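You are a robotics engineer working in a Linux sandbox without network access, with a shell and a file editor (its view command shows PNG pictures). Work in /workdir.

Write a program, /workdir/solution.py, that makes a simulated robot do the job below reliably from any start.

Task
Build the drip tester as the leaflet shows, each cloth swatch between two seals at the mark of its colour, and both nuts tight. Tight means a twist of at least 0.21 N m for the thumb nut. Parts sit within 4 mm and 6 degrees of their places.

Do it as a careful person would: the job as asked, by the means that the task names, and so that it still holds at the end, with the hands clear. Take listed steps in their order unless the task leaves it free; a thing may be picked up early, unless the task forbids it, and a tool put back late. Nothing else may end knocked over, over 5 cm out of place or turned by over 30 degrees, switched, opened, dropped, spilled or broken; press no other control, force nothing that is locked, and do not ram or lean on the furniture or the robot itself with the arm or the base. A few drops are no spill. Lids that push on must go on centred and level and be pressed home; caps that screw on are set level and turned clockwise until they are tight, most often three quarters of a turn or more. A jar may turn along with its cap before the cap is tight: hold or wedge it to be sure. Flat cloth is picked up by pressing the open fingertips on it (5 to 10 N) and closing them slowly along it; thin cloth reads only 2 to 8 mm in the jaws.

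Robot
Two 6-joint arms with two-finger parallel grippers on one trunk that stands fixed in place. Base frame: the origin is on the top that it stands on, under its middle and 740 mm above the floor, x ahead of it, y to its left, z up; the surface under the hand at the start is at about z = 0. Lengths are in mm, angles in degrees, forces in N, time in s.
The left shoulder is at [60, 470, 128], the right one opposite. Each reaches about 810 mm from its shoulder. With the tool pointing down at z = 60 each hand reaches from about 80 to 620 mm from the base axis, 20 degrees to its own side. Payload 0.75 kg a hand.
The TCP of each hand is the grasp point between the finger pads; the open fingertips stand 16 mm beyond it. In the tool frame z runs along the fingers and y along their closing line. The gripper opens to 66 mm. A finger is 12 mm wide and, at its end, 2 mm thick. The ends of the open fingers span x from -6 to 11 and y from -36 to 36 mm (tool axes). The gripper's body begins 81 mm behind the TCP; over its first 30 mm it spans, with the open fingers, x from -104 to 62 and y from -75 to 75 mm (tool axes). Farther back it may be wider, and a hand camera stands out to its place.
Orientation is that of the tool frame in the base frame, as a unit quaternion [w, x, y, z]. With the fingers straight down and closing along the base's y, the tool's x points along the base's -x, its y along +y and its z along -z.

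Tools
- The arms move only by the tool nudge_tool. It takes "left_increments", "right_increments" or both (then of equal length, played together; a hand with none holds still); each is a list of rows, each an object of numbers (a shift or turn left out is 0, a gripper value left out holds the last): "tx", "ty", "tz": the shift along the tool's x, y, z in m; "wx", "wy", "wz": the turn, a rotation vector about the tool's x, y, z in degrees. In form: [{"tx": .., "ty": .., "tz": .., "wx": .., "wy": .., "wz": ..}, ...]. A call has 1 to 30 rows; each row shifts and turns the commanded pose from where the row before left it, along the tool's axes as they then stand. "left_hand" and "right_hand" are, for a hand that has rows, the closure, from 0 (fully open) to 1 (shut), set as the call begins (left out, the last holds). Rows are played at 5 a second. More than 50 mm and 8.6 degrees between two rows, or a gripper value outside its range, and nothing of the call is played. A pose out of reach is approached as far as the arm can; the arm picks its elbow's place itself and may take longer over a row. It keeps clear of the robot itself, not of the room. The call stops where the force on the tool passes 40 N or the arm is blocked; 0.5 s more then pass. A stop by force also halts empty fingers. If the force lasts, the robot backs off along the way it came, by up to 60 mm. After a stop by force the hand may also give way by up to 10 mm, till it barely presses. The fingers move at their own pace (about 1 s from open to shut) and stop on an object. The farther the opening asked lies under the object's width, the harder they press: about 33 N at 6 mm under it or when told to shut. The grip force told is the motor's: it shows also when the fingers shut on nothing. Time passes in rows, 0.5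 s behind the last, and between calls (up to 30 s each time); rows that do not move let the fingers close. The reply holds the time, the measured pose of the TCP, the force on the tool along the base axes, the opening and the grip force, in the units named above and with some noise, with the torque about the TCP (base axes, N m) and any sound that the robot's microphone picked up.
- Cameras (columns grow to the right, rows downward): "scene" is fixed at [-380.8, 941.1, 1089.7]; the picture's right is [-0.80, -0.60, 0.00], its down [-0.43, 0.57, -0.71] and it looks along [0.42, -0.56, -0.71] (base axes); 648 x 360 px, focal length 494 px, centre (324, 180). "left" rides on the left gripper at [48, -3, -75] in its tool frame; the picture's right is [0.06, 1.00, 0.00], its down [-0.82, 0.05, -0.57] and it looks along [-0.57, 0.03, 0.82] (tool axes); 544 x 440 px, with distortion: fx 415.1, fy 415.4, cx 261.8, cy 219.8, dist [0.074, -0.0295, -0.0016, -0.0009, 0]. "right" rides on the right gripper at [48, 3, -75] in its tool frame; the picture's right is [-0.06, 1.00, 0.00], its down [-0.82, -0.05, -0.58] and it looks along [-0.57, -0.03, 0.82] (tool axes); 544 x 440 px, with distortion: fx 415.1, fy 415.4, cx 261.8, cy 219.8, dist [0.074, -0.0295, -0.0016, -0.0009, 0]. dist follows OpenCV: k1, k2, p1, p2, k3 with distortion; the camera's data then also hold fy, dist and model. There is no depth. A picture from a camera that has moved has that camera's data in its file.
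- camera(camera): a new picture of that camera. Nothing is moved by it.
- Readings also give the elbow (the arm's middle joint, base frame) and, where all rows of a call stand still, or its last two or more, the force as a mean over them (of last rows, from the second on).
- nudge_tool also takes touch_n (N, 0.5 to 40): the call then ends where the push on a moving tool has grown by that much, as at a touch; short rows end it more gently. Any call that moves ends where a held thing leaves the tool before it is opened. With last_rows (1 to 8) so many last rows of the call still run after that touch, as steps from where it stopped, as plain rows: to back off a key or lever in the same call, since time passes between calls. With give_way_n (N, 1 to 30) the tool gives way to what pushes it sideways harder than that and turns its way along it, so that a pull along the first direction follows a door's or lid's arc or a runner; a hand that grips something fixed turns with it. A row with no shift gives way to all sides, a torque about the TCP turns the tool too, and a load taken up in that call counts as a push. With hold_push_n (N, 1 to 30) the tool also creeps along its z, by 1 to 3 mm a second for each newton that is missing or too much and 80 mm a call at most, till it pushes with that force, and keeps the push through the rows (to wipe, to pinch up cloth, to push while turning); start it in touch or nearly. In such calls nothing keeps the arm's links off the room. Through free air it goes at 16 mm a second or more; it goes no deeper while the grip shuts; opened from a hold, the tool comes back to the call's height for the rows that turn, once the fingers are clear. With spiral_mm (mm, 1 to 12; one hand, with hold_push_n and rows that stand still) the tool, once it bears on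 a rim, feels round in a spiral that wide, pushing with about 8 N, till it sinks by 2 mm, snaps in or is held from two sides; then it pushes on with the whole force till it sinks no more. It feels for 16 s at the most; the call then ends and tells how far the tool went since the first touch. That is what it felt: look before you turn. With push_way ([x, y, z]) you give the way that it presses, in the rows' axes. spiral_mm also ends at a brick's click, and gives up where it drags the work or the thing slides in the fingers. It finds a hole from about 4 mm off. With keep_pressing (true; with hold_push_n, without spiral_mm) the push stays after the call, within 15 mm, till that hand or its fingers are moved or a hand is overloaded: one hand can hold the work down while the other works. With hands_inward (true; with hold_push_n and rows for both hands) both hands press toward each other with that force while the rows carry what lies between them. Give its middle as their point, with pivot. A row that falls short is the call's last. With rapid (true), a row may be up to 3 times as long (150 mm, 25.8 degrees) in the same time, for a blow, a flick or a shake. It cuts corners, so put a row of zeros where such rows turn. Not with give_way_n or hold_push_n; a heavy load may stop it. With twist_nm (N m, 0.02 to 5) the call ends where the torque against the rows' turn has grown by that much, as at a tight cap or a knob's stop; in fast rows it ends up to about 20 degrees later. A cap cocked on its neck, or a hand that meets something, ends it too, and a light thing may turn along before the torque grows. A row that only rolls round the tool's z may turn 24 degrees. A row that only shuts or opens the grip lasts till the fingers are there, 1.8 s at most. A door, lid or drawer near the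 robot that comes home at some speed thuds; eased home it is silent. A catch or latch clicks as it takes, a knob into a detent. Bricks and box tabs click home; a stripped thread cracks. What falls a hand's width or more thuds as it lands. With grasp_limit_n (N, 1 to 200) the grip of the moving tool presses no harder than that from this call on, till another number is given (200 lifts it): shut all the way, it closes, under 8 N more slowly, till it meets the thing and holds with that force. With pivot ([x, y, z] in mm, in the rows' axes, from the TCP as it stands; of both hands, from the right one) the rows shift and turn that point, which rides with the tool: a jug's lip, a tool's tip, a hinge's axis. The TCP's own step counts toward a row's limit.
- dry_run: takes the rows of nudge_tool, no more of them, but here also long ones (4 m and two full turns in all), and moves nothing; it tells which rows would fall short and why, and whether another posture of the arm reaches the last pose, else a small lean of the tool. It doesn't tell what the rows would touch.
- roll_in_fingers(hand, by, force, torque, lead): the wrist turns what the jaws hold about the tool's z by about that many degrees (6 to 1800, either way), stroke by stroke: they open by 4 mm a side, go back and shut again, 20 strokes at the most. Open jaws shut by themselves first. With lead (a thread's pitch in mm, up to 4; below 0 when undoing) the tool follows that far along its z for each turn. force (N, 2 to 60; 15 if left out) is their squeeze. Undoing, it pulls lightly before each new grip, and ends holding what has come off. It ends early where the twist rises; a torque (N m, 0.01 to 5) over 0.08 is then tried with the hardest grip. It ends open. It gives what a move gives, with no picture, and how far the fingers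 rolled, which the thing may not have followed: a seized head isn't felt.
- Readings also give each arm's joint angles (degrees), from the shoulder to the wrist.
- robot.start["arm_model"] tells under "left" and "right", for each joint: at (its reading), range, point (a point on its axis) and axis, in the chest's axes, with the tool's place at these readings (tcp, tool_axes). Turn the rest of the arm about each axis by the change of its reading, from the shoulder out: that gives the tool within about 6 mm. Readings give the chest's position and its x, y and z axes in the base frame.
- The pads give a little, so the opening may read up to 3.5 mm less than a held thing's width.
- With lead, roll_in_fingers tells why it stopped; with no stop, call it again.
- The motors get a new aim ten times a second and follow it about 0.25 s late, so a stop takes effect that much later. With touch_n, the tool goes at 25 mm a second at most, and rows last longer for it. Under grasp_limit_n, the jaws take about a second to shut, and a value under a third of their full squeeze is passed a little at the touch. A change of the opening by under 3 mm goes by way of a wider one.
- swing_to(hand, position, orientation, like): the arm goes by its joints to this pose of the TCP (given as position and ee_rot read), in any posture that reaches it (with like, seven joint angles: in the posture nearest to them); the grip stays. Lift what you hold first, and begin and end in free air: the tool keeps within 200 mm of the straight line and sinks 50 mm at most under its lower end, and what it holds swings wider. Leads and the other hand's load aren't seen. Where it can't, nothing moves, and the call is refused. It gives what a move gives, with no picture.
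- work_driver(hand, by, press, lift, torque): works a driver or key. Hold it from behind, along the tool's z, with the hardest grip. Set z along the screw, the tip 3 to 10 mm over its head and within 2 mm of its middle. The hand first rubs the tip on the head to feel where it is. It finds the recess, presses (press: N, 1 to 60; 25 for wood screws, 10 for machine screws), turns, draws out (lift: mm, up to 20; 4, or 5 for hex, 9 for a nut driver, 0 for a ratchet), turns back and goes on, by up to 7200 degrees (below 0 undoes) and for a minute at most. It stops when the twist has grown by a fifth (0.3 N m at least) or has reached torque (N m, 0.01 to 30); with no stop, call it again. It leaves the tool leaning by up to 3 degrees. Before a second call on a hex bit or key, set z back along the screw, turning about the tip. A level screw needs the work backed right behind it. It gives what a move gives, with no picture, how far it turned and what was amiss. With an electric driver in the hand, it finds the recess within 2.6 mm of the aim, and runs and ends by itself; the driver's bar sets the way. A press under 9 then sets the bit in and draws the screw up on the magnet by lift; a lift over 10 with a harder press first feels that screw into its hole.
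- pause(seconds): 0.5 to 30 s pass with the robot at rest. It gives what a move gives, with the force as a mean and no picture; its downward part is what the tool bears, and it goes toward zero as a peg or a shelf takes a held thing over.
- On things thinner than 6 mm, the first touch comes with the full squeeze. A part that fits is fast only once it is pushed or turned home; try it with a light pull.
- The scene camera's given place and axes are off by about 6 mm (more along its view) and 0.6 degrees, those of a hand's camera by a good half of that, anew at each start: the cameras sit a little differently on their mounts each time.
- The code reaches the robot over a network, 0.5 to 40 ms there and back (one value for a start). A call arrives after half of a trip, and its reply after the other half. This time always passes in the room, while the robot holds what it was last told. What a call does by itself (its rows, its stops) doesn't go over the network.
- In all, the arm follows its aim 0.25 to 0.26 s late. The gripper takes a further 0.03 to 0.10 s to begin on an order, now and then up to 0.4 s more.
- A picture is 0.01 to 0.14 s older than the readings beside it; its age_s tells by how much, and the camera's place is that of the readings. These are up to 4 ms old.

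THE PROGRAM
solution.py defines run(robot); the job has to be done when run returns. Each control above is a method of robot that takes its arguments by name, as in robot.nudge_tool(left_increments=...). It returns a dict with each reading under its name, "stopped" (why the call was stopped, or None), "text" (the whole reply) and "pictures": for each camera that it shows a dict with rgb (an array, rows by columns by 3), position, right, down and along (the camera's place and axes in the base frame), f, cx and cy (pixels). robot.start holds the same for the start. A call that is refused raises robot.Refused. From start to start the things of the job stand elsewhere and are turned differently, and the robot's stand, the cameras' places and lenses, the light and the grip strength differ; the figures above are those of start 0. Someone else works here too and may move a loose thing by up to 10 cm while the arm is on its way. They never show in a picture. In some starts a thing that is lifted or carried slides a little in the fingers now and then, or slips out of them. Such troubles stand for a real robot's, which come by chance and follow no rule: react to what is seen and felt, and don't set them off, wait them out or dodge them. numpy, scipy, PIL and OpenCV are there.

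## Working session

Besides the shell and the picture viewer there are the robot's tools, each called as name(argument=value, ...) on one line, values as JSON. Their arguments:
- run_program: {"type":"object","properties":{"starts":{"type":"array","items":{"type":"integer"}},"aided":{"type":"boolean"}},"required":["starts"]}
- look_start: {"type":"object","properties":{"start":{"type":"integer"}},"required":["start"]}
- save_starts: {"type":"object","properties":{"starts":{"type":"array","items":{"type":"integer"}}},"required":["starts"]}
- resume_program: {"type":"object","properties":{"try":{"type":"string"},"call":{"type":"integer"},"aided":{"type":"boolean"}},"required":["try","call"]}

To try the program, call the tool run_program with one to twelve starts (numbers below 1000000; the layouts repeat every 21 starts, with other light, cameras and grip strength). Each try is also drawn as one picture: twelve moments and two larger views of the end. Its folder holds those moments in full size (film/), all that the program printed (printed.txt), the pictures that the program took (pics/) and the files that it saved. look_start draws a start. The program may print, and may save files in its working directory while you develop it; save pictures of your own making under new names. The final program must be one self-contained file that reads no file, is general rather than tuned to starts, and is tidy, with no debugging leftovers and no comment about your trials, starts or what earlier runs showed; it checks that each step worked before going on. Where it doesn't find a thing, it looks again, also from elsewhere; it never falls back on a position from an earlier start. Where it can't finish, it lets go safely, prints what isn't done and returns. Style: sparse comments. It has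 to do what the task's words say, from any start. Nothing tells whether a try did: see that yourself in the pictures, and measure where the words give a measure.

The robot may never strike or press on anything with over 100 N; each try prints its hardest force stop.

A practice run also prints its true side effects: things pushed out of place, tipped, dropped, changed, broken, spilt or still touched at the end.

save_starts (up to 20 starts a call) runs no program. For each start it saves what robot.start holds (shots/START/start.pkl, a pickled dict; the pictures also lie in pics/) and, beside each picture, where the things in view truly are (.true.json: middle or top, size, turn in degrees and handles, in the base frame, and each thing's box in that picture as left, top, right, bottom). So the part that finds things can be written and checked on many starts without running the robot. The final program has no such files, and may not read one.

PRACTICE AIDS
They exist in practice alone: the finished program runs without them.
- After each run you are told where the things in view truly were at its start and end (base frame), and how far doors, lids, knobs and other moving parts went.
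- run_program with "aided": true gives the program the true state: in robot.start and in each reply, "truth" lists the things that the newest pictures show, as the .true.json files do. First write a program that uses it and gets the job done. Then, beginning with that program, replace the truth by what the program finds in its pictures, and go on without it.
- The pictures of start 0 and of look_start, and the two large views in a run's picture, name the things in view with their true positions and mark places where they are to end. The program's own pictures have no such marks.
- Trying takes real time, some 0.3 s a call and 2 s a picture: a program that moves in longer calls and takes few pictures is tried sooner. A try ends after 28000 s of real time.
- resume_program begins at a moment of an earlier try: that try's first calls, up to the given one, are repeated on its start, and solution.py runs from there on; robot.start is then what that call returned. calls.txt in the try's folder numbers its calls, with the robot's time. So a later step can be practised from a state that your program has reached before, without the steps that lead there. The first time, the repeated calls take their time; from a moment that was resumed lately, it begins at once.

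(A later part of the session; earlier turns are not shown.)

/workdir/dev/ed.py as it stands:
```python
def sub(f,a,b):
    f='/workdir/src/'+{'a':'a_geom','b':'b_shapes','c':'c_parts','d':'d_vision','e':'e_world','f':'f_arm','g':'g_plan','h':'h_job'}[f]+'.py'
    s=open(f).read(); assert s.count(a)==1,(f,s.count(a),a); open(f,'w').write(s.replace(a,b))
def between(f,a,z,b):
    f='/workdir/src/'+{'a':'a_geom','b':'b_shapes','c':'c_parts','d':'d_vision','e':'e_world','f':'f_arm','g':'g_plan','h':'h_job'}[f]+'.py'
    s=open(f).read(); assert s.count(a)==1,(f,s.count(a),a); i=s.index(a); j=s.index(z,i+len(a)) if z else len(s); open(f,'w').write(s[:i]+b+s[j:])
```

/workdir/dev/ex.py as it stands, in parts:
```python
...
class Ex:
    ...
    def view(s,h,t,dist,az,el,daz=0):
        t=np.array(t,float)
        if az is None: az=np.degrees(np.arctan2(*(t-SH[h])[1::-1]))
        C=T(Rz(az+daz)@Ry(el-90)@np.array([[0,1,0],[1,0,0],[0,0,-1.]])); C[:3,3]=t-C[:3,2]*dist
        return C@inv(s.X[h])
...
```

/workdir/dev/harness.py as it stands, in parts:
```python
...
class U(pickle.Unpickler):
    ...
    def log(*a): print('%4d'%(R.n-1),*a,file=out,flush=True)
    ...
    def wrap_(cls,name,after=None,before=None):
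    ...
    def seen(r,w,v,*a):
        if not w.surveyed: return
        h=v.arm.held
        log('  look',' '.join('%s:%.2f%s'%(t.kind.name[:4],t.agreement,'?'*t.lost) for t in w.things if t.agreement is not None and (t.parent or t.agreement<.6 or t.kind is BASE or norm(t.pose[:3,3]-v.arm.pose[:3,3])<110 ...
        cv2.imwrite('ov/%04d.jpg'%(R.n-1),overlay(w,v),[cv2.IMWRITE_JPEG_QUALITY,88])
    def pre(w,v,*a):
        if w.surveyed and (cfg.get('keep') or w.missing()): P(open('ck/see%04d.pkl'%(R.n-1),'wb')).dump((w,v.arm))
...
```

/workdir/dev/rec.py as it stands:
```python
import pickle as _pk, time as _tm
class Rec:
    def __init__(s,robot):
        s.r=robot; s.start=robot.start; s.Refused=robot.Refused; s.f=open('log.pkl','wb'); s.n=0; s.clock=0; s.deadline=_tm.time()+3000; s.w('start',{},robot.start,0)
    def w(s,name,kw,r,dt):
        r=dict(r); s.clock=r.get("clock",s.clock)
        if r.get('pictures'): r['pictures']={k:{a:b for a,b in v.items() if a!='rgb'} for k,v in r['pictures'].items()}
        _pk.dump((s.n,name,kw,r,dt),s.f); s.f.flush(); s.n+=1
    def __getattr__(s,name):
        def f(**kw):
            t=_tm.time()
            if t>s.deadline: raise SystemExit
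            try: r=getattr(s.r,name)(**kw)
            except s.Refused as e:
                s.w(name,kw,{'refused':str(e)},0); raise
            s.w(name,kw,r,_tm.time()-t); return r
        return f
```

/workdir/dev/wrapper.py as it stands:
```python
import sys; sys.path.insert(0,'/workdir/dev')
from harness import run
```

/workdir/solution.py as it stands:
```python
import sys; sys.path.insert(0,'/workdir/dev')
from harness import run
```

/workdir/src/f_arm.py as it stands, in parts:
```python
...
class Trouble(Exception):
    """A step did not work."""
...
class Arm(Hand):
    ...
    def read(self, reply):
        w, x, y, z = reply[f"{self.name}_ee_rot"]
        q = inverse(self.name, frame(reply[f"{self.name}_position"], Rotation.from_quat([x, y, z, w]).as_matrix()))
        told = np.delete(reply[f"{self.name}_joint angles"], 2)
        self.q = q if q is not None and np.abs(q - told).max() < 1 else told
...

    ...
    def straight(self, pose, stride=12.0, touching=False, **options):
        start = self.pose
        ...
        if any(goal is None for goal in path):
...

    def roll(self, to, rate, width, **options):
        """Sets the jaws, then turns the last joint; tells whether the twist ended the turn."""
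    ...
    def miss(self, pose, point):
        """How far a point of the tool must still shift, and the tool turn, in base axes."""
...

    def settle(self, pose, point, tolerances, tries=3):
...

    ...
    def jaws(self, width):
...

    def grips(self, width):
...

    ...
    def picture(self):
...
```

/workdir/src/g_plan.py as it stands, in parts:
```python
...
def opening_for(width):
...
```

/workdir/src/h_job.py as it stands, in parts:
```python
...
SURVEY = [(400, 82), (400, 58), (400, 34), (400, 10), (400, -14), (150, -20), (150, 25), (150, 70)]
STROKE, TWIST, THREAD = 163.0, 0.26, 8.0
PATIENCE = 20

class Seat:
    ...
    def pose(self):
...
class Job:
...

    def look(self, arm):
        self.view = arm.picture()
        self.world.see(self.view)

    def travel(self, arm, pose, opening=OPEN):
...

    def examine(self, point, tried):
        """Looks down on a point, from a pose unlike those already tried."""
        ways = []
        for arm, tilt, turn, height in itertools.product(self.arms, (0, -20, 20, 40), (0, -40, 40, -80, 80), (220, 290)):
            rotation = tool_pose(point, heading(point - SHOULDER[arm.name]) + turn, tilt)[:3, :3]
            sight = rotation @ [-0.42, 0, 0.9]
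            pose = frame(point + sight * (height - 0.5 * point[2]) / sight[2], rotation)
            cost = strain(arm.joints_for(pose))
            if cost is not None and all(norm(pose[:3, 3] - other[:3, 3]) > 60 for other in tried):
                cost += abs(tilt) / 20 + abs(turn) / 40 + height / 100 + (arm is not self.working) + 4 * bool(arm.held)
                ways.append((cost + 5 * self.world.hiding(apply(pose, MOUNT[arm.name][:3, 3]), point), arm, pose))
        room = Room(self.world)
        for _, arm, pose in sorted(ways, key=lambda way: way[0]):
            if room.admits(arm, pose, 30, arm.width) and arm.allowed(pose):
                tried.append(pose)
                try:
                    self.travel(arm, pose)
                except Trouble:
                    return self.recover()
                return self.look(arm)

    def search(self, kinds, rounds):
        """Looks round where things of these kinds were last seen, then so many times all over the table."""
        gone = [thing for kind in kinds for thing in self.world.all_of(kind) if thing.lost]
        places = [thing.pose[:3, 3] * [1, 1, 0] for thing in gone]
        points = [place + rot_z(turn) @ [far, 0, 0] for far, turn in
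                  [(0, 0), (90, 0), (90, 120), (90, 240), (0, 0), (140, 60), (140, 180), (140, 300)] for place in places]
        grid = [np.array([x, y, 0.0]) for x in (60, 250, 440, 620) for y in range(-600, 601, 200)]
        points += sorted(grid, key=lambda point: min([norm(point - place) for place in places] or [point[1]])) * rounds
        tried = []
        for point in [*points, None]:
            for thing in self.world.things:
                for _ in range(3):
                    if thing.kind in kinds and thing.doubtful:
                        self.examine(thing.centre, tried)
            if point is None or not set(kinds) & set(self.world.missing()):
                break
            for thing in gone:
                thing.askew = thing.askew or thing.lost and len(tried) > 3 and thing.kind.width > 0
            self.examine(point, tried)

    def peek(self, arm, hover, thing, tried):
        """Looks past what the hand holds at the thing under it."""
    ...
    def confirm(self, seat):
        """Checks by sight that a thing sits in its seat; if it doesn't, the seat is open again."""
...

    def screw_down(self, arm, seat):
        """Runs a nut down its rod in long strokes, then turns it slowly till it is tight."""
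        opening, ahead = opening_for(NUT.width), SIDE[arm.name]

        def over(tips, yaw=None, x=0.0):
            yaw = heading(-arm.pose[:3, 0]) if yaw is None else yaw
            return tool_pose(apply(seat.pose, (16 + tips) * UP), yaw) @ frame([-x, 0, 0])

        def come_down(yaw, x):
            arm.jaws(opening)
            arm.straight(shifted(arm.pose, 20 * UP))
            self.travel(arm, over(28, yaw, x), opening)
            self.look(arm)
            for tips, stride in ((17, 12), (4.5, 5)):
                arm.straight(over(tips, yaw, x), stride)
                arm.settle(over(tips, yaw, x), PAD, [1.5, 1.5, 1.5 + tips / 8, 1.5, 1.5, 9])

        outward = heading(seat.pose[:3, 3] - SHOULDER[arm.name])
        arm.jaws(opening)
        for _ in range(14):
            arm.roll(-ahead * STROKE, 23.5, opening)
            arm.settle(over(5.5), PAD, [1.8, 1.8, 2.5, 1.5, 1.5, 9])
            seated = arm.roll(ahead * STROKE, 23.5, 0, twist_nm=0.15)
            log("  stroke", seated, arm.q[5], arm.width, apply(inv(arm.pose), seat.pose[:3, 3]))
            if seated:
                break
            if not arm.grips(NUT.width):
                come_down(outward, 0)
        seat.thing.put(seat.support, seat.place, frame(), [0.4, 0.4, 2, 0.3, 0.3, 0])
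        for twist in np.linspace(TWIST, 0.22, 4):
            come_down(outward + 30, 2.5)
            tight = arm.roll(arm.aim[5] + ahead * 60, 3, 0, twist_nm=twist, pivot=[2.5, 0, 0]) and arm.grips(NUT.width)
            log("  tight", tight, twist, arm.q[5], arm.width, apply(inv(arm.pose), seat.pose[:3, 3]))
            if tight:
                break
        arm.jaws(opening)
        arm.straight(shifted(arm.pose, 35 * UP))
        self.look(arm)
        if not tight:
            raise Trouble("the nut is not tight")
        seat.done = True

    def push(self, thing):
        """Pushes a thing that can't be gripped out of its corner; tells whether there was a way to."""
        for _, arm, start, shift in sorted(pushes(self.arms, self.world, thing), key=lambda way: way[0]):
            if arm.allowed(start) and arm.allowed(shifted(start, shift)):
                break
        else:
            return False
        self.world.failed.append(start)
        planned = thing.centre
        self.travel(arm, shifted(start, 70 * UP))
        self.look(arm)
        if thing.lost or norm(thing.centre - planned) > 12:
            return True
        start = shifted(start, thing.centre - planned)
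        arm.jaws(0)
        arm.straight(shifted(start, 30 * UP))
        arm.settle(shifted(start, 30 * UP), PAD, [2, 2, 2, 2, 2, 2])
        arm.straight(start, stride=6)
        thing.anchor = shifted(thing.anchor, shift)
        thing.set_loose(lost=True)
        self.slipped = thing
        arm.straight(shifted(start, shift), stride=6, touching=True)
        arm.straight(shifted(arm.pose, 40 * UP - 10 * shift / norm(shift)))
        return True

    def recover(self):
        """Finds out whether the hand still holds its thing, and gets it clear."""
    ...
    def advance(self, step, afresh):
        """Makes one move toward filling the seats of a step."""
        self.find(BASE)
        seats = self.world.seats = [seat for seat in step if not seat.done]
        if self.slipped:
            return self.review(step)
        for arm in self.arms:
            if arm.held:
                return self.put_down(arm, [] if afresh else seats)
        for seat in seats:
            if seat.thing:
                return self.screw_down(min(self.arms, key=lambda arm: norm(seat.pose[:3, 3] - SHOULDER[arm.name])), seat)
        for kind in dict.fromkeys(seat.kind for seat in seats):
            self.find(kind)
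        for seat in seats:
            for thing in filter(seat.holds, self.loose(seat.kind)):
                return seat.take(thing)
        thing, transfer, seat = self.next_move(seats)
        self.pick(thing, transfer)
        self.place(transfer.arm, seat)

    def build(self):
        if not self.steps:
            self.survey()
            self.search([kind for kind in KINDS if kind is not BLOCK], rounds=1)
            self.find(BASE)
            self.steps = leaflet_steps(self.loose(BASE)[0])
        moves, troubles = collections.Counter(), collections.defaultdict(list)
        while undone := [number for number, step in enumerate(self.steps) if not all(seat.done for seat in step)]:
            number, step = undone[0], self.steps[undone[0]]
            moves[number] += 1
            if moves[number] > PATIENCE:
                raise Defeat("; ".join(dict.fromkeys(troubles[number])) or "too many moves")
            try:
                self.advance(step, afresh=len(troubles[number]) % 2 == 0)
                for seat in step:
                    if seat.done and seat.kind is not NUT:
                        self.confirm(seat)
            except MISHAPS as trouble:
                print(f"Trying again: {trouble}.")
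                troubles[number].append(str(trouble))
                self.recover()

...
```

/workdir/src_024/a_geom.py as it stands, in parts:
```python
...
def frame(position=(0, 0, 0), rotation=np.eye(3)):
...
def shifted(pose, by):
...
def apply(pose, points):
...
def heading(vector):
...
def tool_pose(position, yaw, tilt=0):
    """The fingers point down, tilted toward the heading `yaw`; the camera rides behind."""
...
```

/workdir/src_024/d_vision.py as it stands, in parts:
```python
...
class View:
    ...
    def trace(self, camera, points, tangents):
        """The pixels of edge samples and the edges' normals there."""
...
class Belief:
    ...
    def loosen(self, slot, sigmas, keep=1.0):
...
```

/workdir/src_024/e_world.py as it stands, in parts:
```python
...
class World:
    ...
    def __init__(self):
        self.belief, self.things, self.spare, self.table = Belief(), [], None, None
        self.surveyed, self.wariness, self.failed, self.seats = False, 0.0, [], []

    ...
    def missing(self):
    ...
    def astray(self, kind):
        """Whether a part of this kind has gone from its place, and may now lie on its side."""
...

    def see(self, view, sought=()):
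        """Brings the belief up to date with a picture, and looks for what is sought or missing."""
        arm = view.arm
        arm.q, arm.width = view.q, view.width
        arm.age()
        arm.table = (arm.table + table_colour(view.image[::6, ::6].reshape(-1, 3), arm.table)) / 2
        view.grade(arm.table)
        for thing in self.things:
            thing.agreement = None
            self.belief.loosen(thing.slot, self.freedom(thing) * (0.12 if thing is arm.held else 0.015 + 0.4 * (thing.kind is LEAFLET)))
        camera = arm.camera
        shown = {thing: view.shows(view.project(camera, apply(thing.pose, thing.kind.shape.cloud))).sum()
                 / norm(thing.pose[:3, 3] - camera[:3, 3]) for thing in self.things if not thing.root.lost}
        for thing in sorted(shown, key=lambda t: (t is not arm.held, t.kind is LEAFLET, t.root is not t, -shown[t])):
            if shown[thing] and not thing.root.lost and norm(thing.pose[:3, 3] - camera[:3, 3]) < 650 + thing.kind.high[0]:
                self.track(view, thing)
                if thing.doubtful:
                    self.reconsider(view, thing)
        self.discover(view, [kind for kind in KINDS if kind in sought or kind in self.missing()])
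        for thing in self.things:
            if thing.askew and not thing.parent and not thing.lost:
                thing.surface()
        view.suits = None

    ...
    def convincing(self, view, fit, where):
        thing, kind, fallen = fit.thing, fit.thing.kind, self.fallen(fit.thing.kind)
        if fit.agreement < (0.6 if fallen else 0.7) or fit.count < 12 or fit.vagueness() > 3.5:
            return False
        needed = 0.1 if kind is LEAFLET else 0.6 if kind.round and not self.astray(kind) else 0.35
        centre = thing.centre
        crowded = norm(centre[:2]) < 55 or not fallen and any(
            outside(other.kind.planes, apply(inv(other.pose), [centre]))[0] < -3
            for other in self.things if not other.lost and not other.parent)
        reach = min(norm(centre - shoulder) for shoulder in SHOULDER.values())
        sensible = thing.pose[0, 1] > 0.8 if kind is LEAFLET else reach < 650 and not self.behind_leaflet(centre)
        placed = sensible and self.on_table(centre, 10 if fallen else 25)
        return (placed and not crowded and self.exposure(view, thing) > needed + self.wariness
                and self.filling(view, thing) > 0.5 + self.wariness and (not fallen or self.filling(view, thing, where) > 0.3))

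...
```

```bash
cd /workdir/dev && grep -h "stroke False" ../runs/0{18,20,21,24}_start*/trace.txt | awk '{n++; if ($5<25) m++} END {print n, m}'; python - <<'E'
from ed import *
between('h','    def screw_down(self, arm, seat):','    def push(self, thing):','''    def screw_down(self, arm, seat):
        """Runs a nut down its rod in long strokes, then turns it slowly till it is tight."""
        nut, base, opening, ahead = seat.thing, seat.support, opening_for(NUT.width), SIDE[arm.name]

        def over(tips, yaw=None, x=0.0):
            yaw = heading(-arm.pose[:3, 0]) if yaw is None else yaw
            return tool_pose(apply(seat.pose, (16 + tips) * UP), yaw) @ frame([-x, 0, 0])

        def sight():
            before = seat.pose
            self.world.belief.loosen(base.slot, DRAG)
            self.look(arm)
            log("  sight", (seat.pose - before)[:3, 3].round(1), apply(inv(arm.pose), nut.pose[:3, 3]).round(1), apply(inv(seat.pose), nut.pose[:3, 3]).round(1))
            if base.lost or norm((seat.pose - before)[:3, 3]) > 20:
                raise Trouble("the base is not where it was")

        def come_down(yaw, x):
            self.travel(arm, over(28, yaw, x), opening)
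            sight()
            for tips, stride in ((17, 12), (4.5, 5)):
                arm.straight(over(tips, yaw, x), stride)
                arm.settle(over(tips, yaw, x), PAD, [1.5, 1.5, 1.5 + tips / 8, 1.5, 1.5, 9])

        def let_go(rise):
            arm.jaws(opening)
            arm.straight(shifted(arm.pose, rise * UP))

        outward = heading(seat.pose[:3, 3] - SHOULDER[arm.name])
        if norm(arm.miss(over(5.5), PAD)[:3]) > 25:
            come_down(outward, 0)
        arm.jaws(opening)
        for _ in range(14):
            arm.roll(-ahead * STROKE, 23.5, opening)
            sight()
            arm.settle(over(5.5, x=0.5), PAD, [1.8, 1.8, 2.5, 1.5, 1.5, 9])
            seated = arm.roll(ahead * STROKE, 23.5, 0, twist_nm=0.15)
            log("  stroke", seated, arm.q[5], arm.width, apply(inv(arm.pose), seat.pose[:3, 3]))
            if not arm.grips(NUT.width):
                raise Trouble("the fingers missed the nut")
            rise = max(nut.pose[2, 3] - seat.pose[2, 3] - PITCH * STROKE / 180, 0) * (not seated)
            nut.put(base, shifted(seat.place, rise * UP), frame(), [0.4, 0.4, 1 + seated, 0.3, 0.3, 0])
            if seated:
                break
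        for twist in np.linspace(TWIST, 0.22, 4):
            let_go(20)
            come_down(outward + 30, 2.5)
            tight = arm.roll(arm.aim[5] + ahead * 60, 3, 0, twist_nm=twist, pivot=[2.5, 0, 0]) and arm.grips(NUT.width)
            log("  tight", tight, twist, arm.q[5], arm.width, apply(inv(arm.pose), seat.pose[:3, 3]))
            if tight:
                break
        let_go(35)
        self.look(arm)
        if not tight:
            raise Trouble("the nut is not tight")
        seat.done = True

''')
sub('h','STROKE, TWIST, THREAD = 163.0, 0.26, 8.0\n','STROKE, TWIST, THREAD, PITCH = 163.0, 0.26, 8.0, 1.25\nDRAG = [1, 1, 0, 0, 0, 0.4]  # how far a stroke on a nut may shift and turn the base\n')
sub('h','''            if seat.thing:
                return self.screw_down(''','''            if seat.thing:
                self.examine(seat.pose[:3, 3], [])
                self.confirm(seat)
                return self.screw_down(''')
# eager search
sub('h','''    def look(self, arm):
        self.view = arm.picture()
        self.world.see(self.view)''','''    def look(self, arm, eager=False):
        self.view = arm.picture()
        self.world.see(self.view, eager=eager)''')
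sub('h','def examine(self, point, tried):','def examine(self, point, tried, eager=False):')
sub('h','''                    return self.recover()
                return self.look(arm)''','''                    return self.recover()
                return self.look(arm, eager)''')
sub('h','''        points += sorted(grid, key=lambda point: min([norm(point - place) for place in places] or [point[1]])) * rounds
        tried = []
        for point in [*points, None]:''','''        grid.sort(key=lambda point: min([norm(point - place) for place in places] or [point[1]]))
        tried = []
        for number, point in enumerate([*points, *grid * rounds, None]):''')
sub('h','''            self.examine(point, tried)

    def peek''','''            self.examine(point, tried, eager=number >= len(points) + len(grid))

    def peek''')
sub('h','if kind is not BLOCK], rounds=1)','if kind is not BLOCK], rounds=2)')
sub('e','''    def see(self, view, sought=()):
        """Brings the belief up to date with a picture, and looks for what is sought or missing."""
        arm = view.arm
''','''    def see(self, view, sought=(), eager=False):
        """Brings the belief up to date with a picture, and looks for what is sought or missing.

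        An eager look makes do with a thing that is half hidden or in deep shadow.
        """
        arm, self.eager = view.arm, eager
''')
sub('e','self.surveyed, self.wariness, self.failed, self.seats = False, 0.0, [], []','self.surveyed, self.wariness, self.eager, self.failed, self.seats = False, 0.0, False, [], []')
sub('e','if fit.agreement < (0.6 if fallen else 0.7) or','if fit.agreement < (0.6 if fallen or self.eager else 0.7) or')
sub('e','0.6 if kind.round and not self.astray(kind) else 0.35','0.6 if kind.round and not (self.eager or self.astray(kind)) else 0.35')
E
grep -n "def see\|def look\|\.see\b\|examine" harness.py | head -20
```

```text
430 
56:    def seen(r,w,v,*a):
72:    for n in ('pick','place','release','park','recover','examine','screw_down','put_down','peek','review','push'):
```

```bash
cd /workdir/dev && sed -n 40,135p harness.py
```

```text
    lib.print=lambda *a,**k:log('PRINT',*a,traceback.format_exc() if sys.exc_info()[0] not in (Trouble,None) else '')
    def wrap_(cls,name,after=None,before=None):
        f=getattr(cls,name)
        @functools.wraps(f)
        def g(s,*a,**k):
            if before: before(s,*a,**k)
            r=f(s,*a,**k)
            if after: after(r,s,*a,**k)
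            return r
        setattr(cls,name,g)
    def ck(s,*a):
        s._n=R.n; P(open('ck/%04d.pkl'%(R.n-1),'wb')).dump(s)
    def nm(r,s,seats):
        t,tr,seat=r; log('MOVE t=%.0f real=%.0f'%(R.clock,time.time()-t0),t.kind.name,t.pose[:3,3].round(),'tip %.0f'%tipping(t.pose),tr.arm.name,'cost %.1f tilt %.0f turn %d'%(tr.cost,angle_between(tr.relative[:3,2],-UP),tr.turn),'w%.0f'%tr.width*(tr.width!=t.kind.width),'->',seat.support.kind.name if seat.support else 'table',seat.place[:3,3])
        if cfg.get('stop') and seat.support and t.kind.name==cfg['stop']: raise SystemExit
    wrap_(Job,'next_move',nm); wrap_(Job,'advance',None,lambda s,*a,**k:ck(s))
    def seen(r,w,v,*a):
        if not w.surveyed: return
        h=v.arm.held
        log('  look',' '.join('%s:%.2f%s'%(t.kind.name[:4],t.agreement,'?'*t.lost) for t in w.things if t.agreement is not None and (t.parent or t.agreement<.6 or t.kind is BASE or norm(t.pose[:3,3]-v.arm.pose[:3,3])<110)),('held '+str(w.belief.x[h.slot])) if h else '','B',*[b.pose[:2,3].round(1) for b in w.all_of(BASE)])
        cv2.imwrite('ov/%04d.jpg'%(R.n-1),overlay(w,v),[cv2.IMWRITE_JPEG_QUALITY,88])
    def pre(w,v,*a):
        if w.surveyed and (cfg.get('keep') or w.missing()): P(open('ck/see%04d.pkl'%(R.n-1),'wb')).dump((w,v.arm))
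    wrap_(World,'see',seen,pre)
    def ad(r,w,v,kind,*a):
        if r and w.surveyed: log('  FOUND',kind.name,[(t.pose[:3,3].round(),'tip %.0f'%tipping(t.pose),'%.2f'%t.agreement,len(t.views)) for t in w.all_of(kind) if t.agreement is not None and not t.parent and (t.views or kind.count==1)])
    wrap_(World,'adopt',ad)
    def fol(r,a,path,*x,**k):
        if job.steps is None: return
        g=a.pose_at(path[-1]); log('  %s to'%a.name[0],g[:3,3].round(1),'miss',a.miss(g,PAD).round(1),'F',a.force.round())
    wrap_(Arm,'follow',fol)
    wrap_(Arm,'jaws',lambda r,a,w,**k:log('  jaws',w,'->',a.width,a.stopped or ''))
    for n in ('pick','place','release','park','recover','examine','screw_down','put_down','peek','review','push'):
        wrap_(Job,n,None,lambda s,*a,n=n,**k:log(' '+n))
    wrap_(Job,'release',lambda r,s,arm,seat,*a:log('  SEATED',seat.thing and step_between(seat.pose,seat.thing.pose).round(1),seat.thing and seat.thing.agreement))
    ti=Trouble.__init__
    nt=[0]; nd=[0]
    def tinit(s,*a):
        log('TROUBLE',*a); Exception.__init__(s,*a); nt[0]+=1
        if nt[0]>cfg.get('troubles',10)+nd[0]: raise SystemExit
    Trouble.__init__=tinit
    # practice drops: open the jaws during a carry
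    drops=cfg.get('drops',{}); rng=random.Random(str(robot.start.get('left_position'))+str(cfg.get('seed',0))); armed=[0]; had=collections.Counter()
    def picked(r,s,thing,tr):
        n=thing.kind.name; armed[0]=had[n]<cfg.get('each',1) and rng.random()<drops.get(n,drops.get('all',0))
    wrap_(Job,'pick',picked)
    send=Arm.send
    def send2(a,steps,**o):
        if not(armed[0] and a.held and len(steps)>6): return send(a,steps,**o)
        armed[0]=0; nd[0]+=1; had[a.held.kind.name]+=1; k=rng.randint(1,min(len(steps)-2,15)); send(a,steps[:k])
        if a.stopped: return
        send(a,steps[k:k+5],**a.closure(a.span+7)); a.jaws(0); log('DROP',a.held.kind.name,k,len(steps),a.held.pose[:3,3].round()); a.forget_aim(); a.stopped='dropped'
    Arm.send=send2
    try:
        if cfg.get('exec'): exec(open(cfg['exec']).read(),dict(globals(),job=job,robot=R,log=log,t0=t0))
        else:
            try: job.build()
            except (Defeat,Trouble) as e: log('DEFEAT',e); print('defeat',str(e)[:100])
            job.withdraw()
    except SystemExit: log('exit')
    except Exception:
        log('CRASH',traceback.format_exc()); print(traceback.format_exc()[-300:])
    ck(job); log('END t=%.0f real=%.0f'%(R.clock,time.time()-t0)); print('real %.0f'%(time.time()-t0),'troubles',nt[0],'drops',nd[0],'open',[x.kind.name for st in job.steps or [] for x in st if not x.done][:2])
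```

```bash
cd /workdir/dev && python - <<'E'
s=open('harness.py').read()
s=s.replace("def seen(r,w,v,*a):","def seen(r,w,v,*a,**k):").replace("def pre(w,v,*a):","def pre(w,v,*a,**k):")
s=s.replace("    Arm.send=send2\n","""    Arm.send=send2
    def rolled(r,a,*x,**k):
        if k.get('twist_nm')==0.15 and rng.random()<cfg.get('upset',0): nd[0]+=1; raise Trouble('practice upset')
    wrap_(Arm,'roll',rolled)
""")
open('harness.py','w').write(s)
E
echo '{"limit":3600,"troubles":10,"upset":0.06}' > cfg.json; cd ..; cp dev/wrapper.py solution.py; cat dev/build.py; cp -r src src_026; export OMP_NUM_THREADS=1 OPENBLAS_NUM_THREADS=1; cd dev; python v2.py 8_4 24_109
```

```text
import glob,re,sys
s=''.join(open(f).read() for f in sorted(glob.glob('/workdir/src/*.py')))
s=re.sub(r'(?m)^ *log\(.*\n','',s)
s=re.sub(r'\n+(# -{10,} )',r'\n\n\n\1',s)
open(sys.argv[1] if len(sys.argv)>1 else '/workdir/solution.py','w').write(s)
8_4 [None, None] 12s err 4.4/6.3 miss [] | (weak seal 0.20) L527,-88,-93 3.1
24_109 [None, None] 12s err 4.0/5.9 miss ['seal'] | cup@528,357 L527,-87,-93 3.2
```

run_program(starts=[130,151,114,115,116,117,118,119])

```text
start 130: the program ran to its end; ended at 1058 s after 906 calls; force stops 0; side effects: none; picture: runs/026_start130/film.png
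truly, at the start (base frame, mm): drip tester base middle [289.0, -107.0, 63.0], turned -89.0 degrees; white lower plate middle [418.0, 80.0, 17.0], turned -90.0 degrees; teal upper plate middle [422.0, -192.0, 14.0], turned -87.0 degrees; tube yoke middle [544.0, -485.0, 9.0], turned -148.0 degrees; drip cup middle [251.0, 227.0, 18.0], turned 116.0 degrees; spacer sleeve middle [618.0, 266.0, 25.0], turned -43.0 degrees; rubber seal middle [291.0, 95.0, 4.0], turned -60.0 degrees; rubber seal middle [303.0, 328.0, 4.0], turned -180.0 degrees; blue swatch hoop middle [388.0, -464.0, 4.0], turned -8.0 degrees; water tube middle [206.0, -301.0, 60.0], turned 79.0 degrees; funnel middle [275.0, 101.0, 36.0], turned 139.0 degrees; drip cup middle [522.0, 359.0, 18.0], turned 133.0 degrees; spacer sleeve middle [135.0, 277.0, 25.0], turned 164.0 degrees; rubber seal middle [328.0, 250.0, 4.0], turned -89.0 degrees; orange swatch hoop middle [148.0, -44.0, 4.0], turned -76.0 degrees; water tube middle [324.0, -288.0, 60.0], turned 171.0 degrees
truly, at the end (base frame, mm): drip tester base middle [289.0, -107.0, 63.0], turned -89.0 degrees; white lower plate middle [289.0, -107.0, 81.0], turned -89.0 degrees; teal upper plate middle [288.0, -107.0, 112.0], turned -89.0 degrees; tube yoke middle [289.0, -107.0, 227.0], turned -89.0 degrees; spacer sleeve middle [291.0, -214.0, 39.0], turned -143.0 degrees; rubber seal middle [290.0, -148.0, 94.0], turned -11.0 degrees; water tube middle [289.0, -147.0, 168.0], turned 95.0 degrees; funnel middle [290.0, -148.0, 247.0], turned -179.0 degrees; drip cup middle [289.0, -148.0, 32.0], turned 89.0 degrees; spacer sleeve middle [286.0, -1.0, 39.0], turned -171.0 degrees; rubber seal middle [291.0, -147.0, 78.0], turned -175.0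 degrees; orange swatch hoop middle [291.0, -147.0, 86.0], turned -58.0 degrees; water tube middle [288.0, -67.0, 168.0], turned -143.0 degrees; funnel middle [289.0, -67.0, 247.0], turned 136.0 degrees; thumb nut middle [286.0, -1.0, 116.0], turned 134.0 degrees; thumb nut middle [291.0, -213.0, 116.0], turned 61.0 degrees
real 1739 troubles 3 drops 2 open []

start 151: the program ran to its end; ended at 984 s after 816 calls; force stops 0; side effects: none; picture: runs/026_start151/film.png
truly, at the start (base frame, mm): drip tester base middle [289.0, -107.0, 63.0], turned -89.0 degrees; white lower plate middle [418.0, 80.0, 17.0], turned -90.0 degrees; teal upper plate middle [422.0, -192.0, 14.0], turned -87.0 degrees; tube yoke middle [544.0, -485.0, 9.0], turned -148.0 degrees; drip cup middle [251.0, 227.0, 18.0], turned 116.0 degrees; spacer sleeve middle [618.0, 266.0, 25.0], turned -43.0 degrees; rubber seal middle [291.0, 95.0, 4.0], turned -60.0 degrees; rubber seal middle [303.0, 328.0, 4.0], turned -180.0 degrees; blue swatch hoop middle [388.0, -464.0, 4.0], turned -8.0 degrees; water tube middle [206.0, -301.0, 60.0], turned 79.0 degrees; funnel middle [275.0, 101.0, 36.0], turned 139.0 degrees; drip cup middle [522.0, 359.0, 18.0], turned 133.0 degrees; spacer sleeve middle [135.0, 277.0, 25.0], turned 164.0 degrees; rubber seal middle [328.0, 250.0, 4.0], turned -89.0 degrees; rubber seal middle [203.0, 428.0, 4.0], turned -46.0 degrees; orange swatch hoop middle [148.0, -44.0, 4.0], turned -76.0 degrees
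truly, at the end (base frame, mm): drip tester base middle [289.0, -107.0, 63.0], turned -89.0 degrees; white lower plate middle [289.0, -107.0, 81.0], turned -89.0 degrees; teal upper plate middle [289.0, -107.0, 112.0], turned -89.0 degrees; tube yoke middle [289.0, -107.0, 227.0], turned -88.0 degrees; drip cup middle [288.0, -68.0, 32.0], turned 102.0 degrees; spacer sleeve middle [291.0, -213.0, 39.0], turned -141.0 degrees; rubber seal middle [290.0, -147.0, 94.0], turned -11.0 degrees; rubber seal middle [288.0, -66.0, 78.0], turned 121.0 degrees; blue swatch hoop middle [288.0, -67.0, 86.0], turned 83.0 degrees; water tube middle [291.0, -147.0, 168.0], turned 79.0 degrees; funnel middle [291.0, -147.0, 247.0], turned 81.0 degrees; drip cup middle [290.0, -148.0, 32.0], turned 89.0 degrees; rubber seal middle [290.0, -146.0, 78.0], turned -175.0 degrees; rubber seal middle [288.0, -66.0, 94.0], turned 30.0 degrees; orange swatch hoop middle [290.0, -147.0, 86.0], turned -59.0 degrees; water tube middle [288.0, -67.0, 168.0], turned -158.0 degrees
real 1644 troubles 3 drops 2 open []

start 114: the program ran to its end; ended at 841 s after 596 calls; force stops 0; side effects: none; picture: runs/026_start114/film.png
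truly, at the start (base frame, mm): drip tester base middle [211.0, -88.0, 63.0], turned -105.0 degrees; white lower plate middle [429.0, 41.0, 17.0], turned -91.0 degrees; teal upper plate middle [428.0, -235.0, 14.0], turned -87.0 degrees; tube yoke middle [524.0, -447.0, 9.0], turned 44.0 degrees; drip cup middle [241.0, 114.0, 18.0], turned -70.0 degrees; spacer sleeve middle [276.0, 221.0, 25.0], turned -23.0 degrees; rubber seal middle [342.0, 4.0, 4.0], turned 95.0 degrees; rubber seal middle [341.0, 237.0, 4.0], turned -116.0 degrees; blue swatch hoop middle [79.0, -290.0, 4.0], turned -56.0 degrees; water tube middle [269.0, -566.0, 60.0], turned 120.0 degrees; funnel middle [136.0, 218.0, 28.0], turned -47.0 degrees; drip cup middle [432.0, 399.0, 18.0], turned 113.0 degrees; spacer sleeve middle [143.0, 136.0, 25.0], turned -108.0 degrees; rubber seal middle [338.0, 100.0, 4.0], turned -91.0 degrees; rubber seal middle [193.0, 351.0, 4.0], turned 152.0 degrees; orange swatch hoop middle [273.0, -288.0, 4.0], turned -68.0 degrees
truly, at the end (base frame, mm): drip tester base middle [211.0, -89.0, 63.0], turned -104.0 degrees; white lower plate middle [211.0, -88.0, 81.0], turned -104.0 degrees; teal upper plate middle [211.0, -88.0, 112.0], turned -104.0 degrees; tube yoke middle [211.0, -88.0, 227.0], turned 75.0 degrees; water tube middle [202.0, -127.0, 168.0], turned -142.0 degrees; funnel middle [201.0, -126.0, 247.0], turned -73.0 degrees; water tube middle [222.0, -50.0, 168.0], turned -128.0 degrees; funnel middle [221.0, -49.0, 247.0], turned 103.0 degrees; thumb nut middle [185.0, -191.0, 116.0], turned 120.0 degrees; thumb nut middle [237.0, 14.0, 116.0], turned -7.0 degrees; funnel block middle [418.0, 255.0, 13.0], turned -90.0 degrees
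real 1526 troubles 0 drops 0 open []

start 115: the program ran to its end; ended at 1118 s after 1047 calls; force stops 0; side effects: none; picture: runs/026_start115/film.png
truly, at the start (base frame, mm): drip tester base middle [220.0, 30.0, 63.0], turned 93.0 degrees; white lower plate middle [405.0, 202.0, 17.0], turned -88.0 degrees; teal upper plate middle [375.0, -104.0, 14.0], turned 103.0 degrees; tube yoke middle [406.0, -313.0, 9.0], turned -114.0 degrees; drip cup middle [490.0, 542.0, 18.0], turned 155.0 degrees; spacer sleeve middle [344.0, 530.0, 25.0], turned 90.0 degrees; rubber seal middle [296.0, 207.0, 4.0], turned -82.0 degrees; rubber seal middle [290.0, 382.0, 4.0], turned -94.0 degrees; blue swatch hoop middle [207.0, -353.0, 4.0], turned -2.0 degrees; water tube middle [192.0, -428.0, 60.0], turned -122.0 degrees; funnel middle [119.0, 316.0, 28.0], turned 140.0 degrees; spacer sleeve middle [581.0, 477.0, 25.0], turned -115.0 degrees; rubber seal middle [208.0, 316.0, 4.0], turned 105.0 degrees; orange swatch hoop middle [109.0, -193.0, 4.0], turned -22.0 degrees; water tube middle [280.0, -289.0, 60.0], turned 45.0 degrees; funnel middle [210.0, 398.0, 28.0], turned 14.0 degrees
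truly, at the end (base frame, mm): 
real 1882 troubles 3 drops 1 open []

start 116: the program ran to its end; ended at 1083 s after 1531 calls; force stops 0; side effects: none; picture: runs/026_start116/film.png
truly, at the start (base frame, mm): drip tester base middle [293.0, -10.0, 63.0], turned -90.0 degrees; white lower plate middle [421.0, 17.0, 17.0], turned 102.0 degrees; teal upper plate middle [367.0, -225.0, 14.0], turned 180.0 degrees; tube yoke middle [420.0, -486.0, 9.0], turned -45.0 degrees; drip cup middle [76.0, 134.0, 18.0], turned 123.0 degrees; spacer sleeve middle [442.0, 487.0, 25.0], turned -139.0 degrees; rubber seal middle [265.0, 190.0, 4.0], turned -100.0 degrees; rubber seal middle [340.0, 347.0, 4.0], turned -4.0 degrees; blue swatch hoop middle [521.0, -308.0, 4.0], turned -35.0 degrees; water tube middle [227.0, -388.0, 60.0], turned 23.0 degrees; funnel middle [166.0, 166.0, 28.0], turned 43.0 degrees; drip cup middle [152.0, -28.0, 18.0], turned 69.0 degrees; spacer sleeve middle [258.0, 467.0, 25.0], turned 34.0 degrees; rubber seal middle [345.0, 248.0, 4.0], turned -76.0 degrees; rubber seal middle [345.0, 446.0, 4.0], turned -117.0 degrees; orange swatch hoop middle [165.0, -240.0, 4.0], turned 6.0 degrees
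truly, at the end (base frame, mm): drip tester base middle [293.0, -10.0, 63.0], turned -90.0 degrees; white lower plate middle [294.0, -11.0, 81.0], turned 90.0 degrees; teal upper plate middle [294.0, -9.0, 112.0], turned -90.0 degrees; tube yoke middle [294.0, -9.0, 227.0], turned 89.0 degrees; water tube middle [294.0, 31.0, 168.0], turned 21.0 degrees; funnel middle [295.0, 30.0, 247.0], turned 48.0 degrees; water tube middle [294.0, -50.0, 168.0], turned -28.0 degrees; funnel middle [293.0, -49.0, 247.0], turned 125.0 degrees; thumb nut middle [293.0, -116.0, 116.0], turned 121.0 degrees; thumb nut middle [293.0, 96.0, 116.0], turned 135.0 degrees; funnel block middle [419.0, 355.0, 13.0], turned -91.0 degrees
real 1850 troubles 7 drops 3 open []

start 117: the program ran to its end; ended at 970 s after 731 calls; force stops 0; side effects: none; picture: runs/026_start117/film.png
truly, at the start (base frame, mm): drip tester base middle [190.0, -119.0, 63.0], turned 113.0 degrees; white lower plate middle [112.0, 167.0, 17.0], turned -98.0 degrees; teal upper plate middle [400.0, -232.0, 14.0], turned -92.0 degrees; tube yoke middle [476.0, -525.0, 9.0], turned -111.0 degrees; drip cup middle [451.0, 133.0, 18.0], turned 71.0 degrees; spacer sleeve middle [439.0, 67.0, 25.0], turned -54.0 degrees; rubber seal middle [362.0, 87.0, 4.0], turned -96.0 degrees; rubber seal middle [284.0, 280.0, 4.0], turned -106.0 degrees; blue swatch hoop middle [167.0, -579.0, 4.0], turned -133.0 degrees; water tube middle [192.0, -363.0, 60.0], turned -64.0 degrees; funnel middle [306.0, 237.0, 28.0], turned 57.0 degrees; drip cup middle [366.0, -14.0, 18.0], turned 83.0 degrees; spacer sleeve middle [208.0, 282.0, 25.0], turned -95.0 degrees; rubber seal middle [217.0,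 124.0, 4.0], turned -100.0 degrees; rubber seal middle [391.0, 401.0, 4.0], turned 59.0 degrees; orange swatch hoop middle [275.0, -475.0, 4.0], turned 29.0 degrees
truly, at the end (base frame, mm): drip tester base middle [188.0, -120.0, 63.0], turned 114.0 degrees; white lower plate middle [189.0, -121.0, 81.0], turned -66.0 degrees; teal upper plate middle [188.0, -120.0, 112.0], turned 114.0 degrees; tube yoke middle [189.0, -120.0, 227.0], turned -67.0 degrees; water tube middle [204.0, -156.0, 168.0], turned -40.0 degrees; funnel middle [174.0, -84.0, 247.0], turned -8.0 degrees; water tube middle [172.0, -83.0, 168.0], turned -123.0 degrees; funnel middle [205.0, -156.0, 247.0], turned 97.0 degrees; thumb nut middle [232.0, -217.0, 116.0], turned -133.0 degrees; thumb nut middle [145.0, -24.0, 116.0], turned 102.0 degrees; funnel block middle [418.0, 255.0, 13.0], turned -90.0 degrees
real 1654 troubles 3 drops 2 open []

start 118: the program ran to its end; ended at 1222 s after 1060 calls; force stops 0; side effects: none; picture: runs/026_start118/film.png
truly, at the start (base frame, mm): drip tester base middle [301.0, 53.0, 63.0], turned -91.0 degrees; white lower plate middle [442.0, 232.0, 17.0], turned 87.0 degrees; teal upper plate middle [458.0, -37.0, 14.0], turned -85.0 degrees; tube yoke middle [513.0, -280.0, 9.0], turned 35.0 degrees; drip cup middle [164.0, 107.0, 18.0], turned 116.0 degrees; spacer sleeve middle [471.0, 593.0, 25.0], turned 52.0 degrees; rubber seal middle [251.0, 245.0, 4.0], turned -94.0 degrees; rubber seal middle [232.0, 444.0, 4.0], turned -98.0 degrees; blue swatch hoop middle [402.0, -234.0, 4.0], turned -127.0 degrees; water tube middle [191.0, 30.0, 60.0], turned -142.0 degrees; funnel middle [247.0, 345.0, 28.0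], turned -164.0 degrees; drip cup middle [132.0, 335.0, 18.0], turned -163.0 degrees; spacer sleeve middle [321.0, 232.0, 25.0], turned 81.0 degrees; rubber seal middle [244.0, 345.0, 4.0], turned -90.0 degrees; rubber seal middle [233.0, 532.0, 4.0], turned -96.0 degrees; orange swatch hoop middle [83.0, -97.0, 4.0], turned 160.0 degrees
truly, at the end (base frame, mm): drip tester base middle [300.0, 54.0, 63.0], turned -90.0 degrees; white lower plate middle [300.0, 53.0, 81.0], turned 90.0 degrees; teal upper plate middle [300.0, 54.0, 112.0], turned -90.0 degrees; tube yoke middle [300.0, 54.0, 227.0], turned -90.0 degrees; water tube middle [300.0, 94.0, 168.0], turned -116.0 degrees; funnel middle [300.0, 94.0, 247.0], turned 141.0 degrees; water tube middle [299.0, 13.0, 168.0], turned -34.0 degrees; funnel middle [300.0, 15.0, 247.0], turned 44.0 degrees; thumb nut middle [299.0, -52.0, 116.0], turned 94.0 degrees; thumb nut middle [301.0, 160.0, 116.0], turned -140.0 degrees; funnel block middle [419.0, 456.0, 13.0], turned -89.0 degrees
real 1991 troubles 7 drops 2 open []

start 119: the program ran to its end; ended at 880 s after 702 calls; force stops 0; side effects: none; picture: runs/026_start119/film.png
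truly, at the start (base frame, mm): drip tester base middle [283.0, -11.0, 63.0], turned -80.0 degrees; white lower plate middle [418.0, 130.0, 17.0], turned -90.0 degrees; teal upper plate middle [415.0, -146.0, 14.0], turned -87.0 degrees; tube yoke middle [371.0, -368.0, 9.0], turned -113.0 degrees; drip cup middle [56.0, 280.0, 18.0], turned 165.0 degrees; spacer sleeve middle [266.0, 410.0, 25.0], turned -24.0 degrees; rubber seal middle [244.0, 187.0, 4.0], turned -122.0 degrees; rubber seal middle [225.0, 265.0, 4.0], turned -81.0 degrees; blue swatch hoop middle [249.0, -372.0, 4.0], turned -124.0 degrees; water tube middle [128.0, -3.0, 60.0], turned -70.0 degrees; funnel middle [536.0, 230.0, 28.0], turned 156.0 degrees; drip cup middle [192.0, 469.0, 18.0], turned -138.0 degrees; spacer sleeve middle [265.0, 356.0, 25.0], turned -19.0 degrees; rubber seal middle [338.0, 299.0, 4.0], turned 50.0 degrees; rubber seal middle [351.0, 407.0, 4.0], turned -95.0 degrees; orange swatch hoop middle [122.0, -326.0, 4.0], turned 42.0 degrees
truly, at the end (base frame, mm): drip tester base middle [283.0, -11.0, 63.0], turned -80.0 degrees; white lower plate middle [283.0, -11.0, 81.0], turned -80.0 degrees; teal upper plate middle [283.0, -11.0, 112.0], turned -80.0 degrees; tube yoke middle [284.0, -10.0, 227.0], turned -80.0 degrees; water tube middle [290.0, -50.0, 168.0], turned -91.0 degrees; funnel middle [290.0, -50.0, 247.0], turned 102.0 degrees; water tube middle [276.0, 29.0, 168.0], turned -68.0 degrees; funnel middle [278.0, 30.0, 247.0], turned 11.0 degrees; thumb nut middle [265.0, 93.0, 116.0], turned 143.0 degrees; thumb nut middle [301.0, -116.0, 116.0], turned -52.0 degrees; funnel block middle [418.0, 355.0, 13.0], turned -90.0 degrees
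real 1524 troubles 2 drops 0 open []
```

```bash
cd /workdir && grep -H -E "TROUBLE|DEFEAT|CRASH" runs/026_start*/trace.txt | grep -v "practice upset" | sed 's|runs/026_start||; s|/trace.txt||' | cut -c1-130; python - <<'E'
import glob,re,numpy as np
A=[];B=[];W=[];AG=[]
for f in sorted(glob.glob('runs/026_start*/trace.txt')):
    L=open(f).read().split('\n')
    for i,l in enumerate(L):
        if ' sight ' in l:
            v=[float(x) for x in re.findall(r'-?\d+\.\d*',l.split('sight')[1])]
            m=re.search(r'base:(\d\.\d+)',L[i-1]); n=re.search(r'nut:(\d\.\d+)',L[i-1])
            A.append(v+[float(m.group(1)) if m else -1,float(n.group(1)) if n else -1])
        if ' stroke ' in l:
            v=[float(x) for x in re.findall(r'-?\d+\.\d*',l.split('stroke')[1])]; W.append(v[:5])
A=np.array(A);W=np.array(W);np.set_printoptions(precision=2,suppress=True,linewidth=150)
print(len(A)); print(np.percentile(A,[0,2,10,50,90,98,100],axis=0)); print(np.percentile(W,[0,2,10,50,90,98,100],axis=0))
E
grep -E "sight|stroke|tight" runs/026_start114/trace.txt | cut -c1-110 | head -20; grep -c "" runs/026_start115/calls.txt; tail -5 runs/026_start115/trace.txt | cut -c1-150
```

```text
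115: 117 TROUBLE the cup slipped out of the fingers
115: 597 TROUBLE the seal slipped out of the fingers
116: 164 TROUBLE the white plate slipped out of the fingers
116: 246 TROUBLE the blue hoop is not where it was
116: 528 TROUBLE the nut slipped out of the fingers
116: 626 TROUBLE the tube slipped out of the fingers
117: 635 TROUBLE the yoke slipped out of the fingers
118:  82 TROUBLE the sleeve slipped out of the fingers
118: 795 TROUBLE the yoke slipped out of the fingers
118: 862 TROUBLE the yoke does not go in
118: 956 TROUBLE the yoke does not go in
118: 962 TROUBLE the yoke slipped out of the fingers
119: 165 TROUBLE the white plate is not where it was
119: 484 TROUBLE the nut slipped out of the fingers
130: 783 TROUBLE no way to set the funnel down
151: 196 TROUBLE the white plate is not where it was
141
[[-2.6  -1.9   0.   -3.   -5.3  11.2  -0.6  -0.4  -1.1   0.49  0.5 ]
 [-0.82 -1.    0.   -2.2  -2.46 11.38 -0.5  -0.3  -0.84  0.54  0.52]
 [-0.3  -0.4   0.   -1.3  -1.5  14.5  -0.2  -0.2  -0.2   0.62  0.56]
 [ 0.    0.    0.    0.9   0.   19.2   0.   -0.1   3.4   0.75  0.68]
 [ 0.3   0.4   0.    2.8   1.7  43.6   0.2   0.1   6.8   0.86  0.84]
 [ 0.62  0.8   0.    5.7   2.7  47.24  0.4   0.5   7.7   0.91  0.9 ]
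 [ 1.    1.8   0.    7.2   5.9  49.7   0.5   0.6   8.1   0.94  0.94]]
[[-162.46   26.7    -6.6    -1.58   17.34]
 [-162.2    27.2    -3.05   -0.74   18.34]
 [-161.97   28.     -1.14   -0.47   19.42]
 [ 161.89   28.5     0.19   -0.04   20.53]
 [ 162.45   29.      1.24    0.26   21.76]
 [ 162.63   29.1     1.63    0.62   22.37]
 [ 162.68   29.3     3.38    1.2    22.59]]
 378   sight [0.6 1.1 0. ] [ 0.1 -1.1 26.3] [ 0.2 -0.1  6.9]
 380   stroke False 162.01640689065917 28.7 [ 1.58  0.08 19.41]
 382   sight [-0.1  0.3  0. ] [ 1.9 -2.  13.1] [ 0.1 -0.1  5.8]
 385   stroke False 162.19402467066774 28.5 [ 0.58 -0.01 20.72]
 387   sight [-0.2  0.   0. ] [ 2.  -0.1 16.2] [ 0.2 -0.1  4.6]
 388   stroke False 162.41402128892878 28.1 [ 1.58 -0.2  20.25]
 390   sight [ 0.2 -0.1  0. ] [ 2.3  0.2 17.4] [ 0.  -0.   3.4]
 392   stroke False 162.56059834547895 28.6 [ 0.29  0.14 20.42]
 394   sight [0.  0.2 0. ] [-0.3 -0.7 18.7] [-0.1 -0.1  2.3]
 395   stroke False 161.8481135267284 28.2 [-0.33  0.11 20.4 ]
 397   sight [-0.1  0.   0. ] [-1.3 -0.5 19.7] [ 0.1 -0.1  1.2]
 398   stroke False 162.26267873950852 28.7 [-1.04  0.02 20.43]
 400   sight [ 0.2 -0.3  0. ] [-1.2 -0.1 21.1] [ 0.3 -0.1 -0.2]
 401   stroke True 61.123255349040974 28.0 [-0.99 -0.41 20.62]
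 406   sight [-0.3 -0.5 -0. ] [ 3.4  0.9 47.1] [-0.2 -0.  -0.4]
 409   tight True 0.26 -10.625049142213935 28.0 [ 1.03 -0.21 19.81]
 433   sight [-0.   0.1  0. ] [ 0.1  0.3 24.4] [0.2 0.  7.4]
 437   stroke False 162.51993766388654 27.2 [ 1.45  0.36 17.34]
 439   sight [-0.3 -0.3  0. ] [-0.3 -5.3 11.2] [0.2 0.1 6.1]
 441   stroke False 161.87945383261342 28.4 [ 0.78 -0.09 20.73]
1047
1046   look base:0.90 leaf:0.00 funn:0.94  B [220.7  31.1]
1046   SEATED [-0.2  0.1 -0.1  0.1  0.2 -0. ] 0.9375
1046  park
1047   l to [360. 470. 260.] miss [-0.1  0.5 -1.8 -0.1  0.1  0.3] F [2. 1. 1.]
1047 END t=1118 real=1882
```

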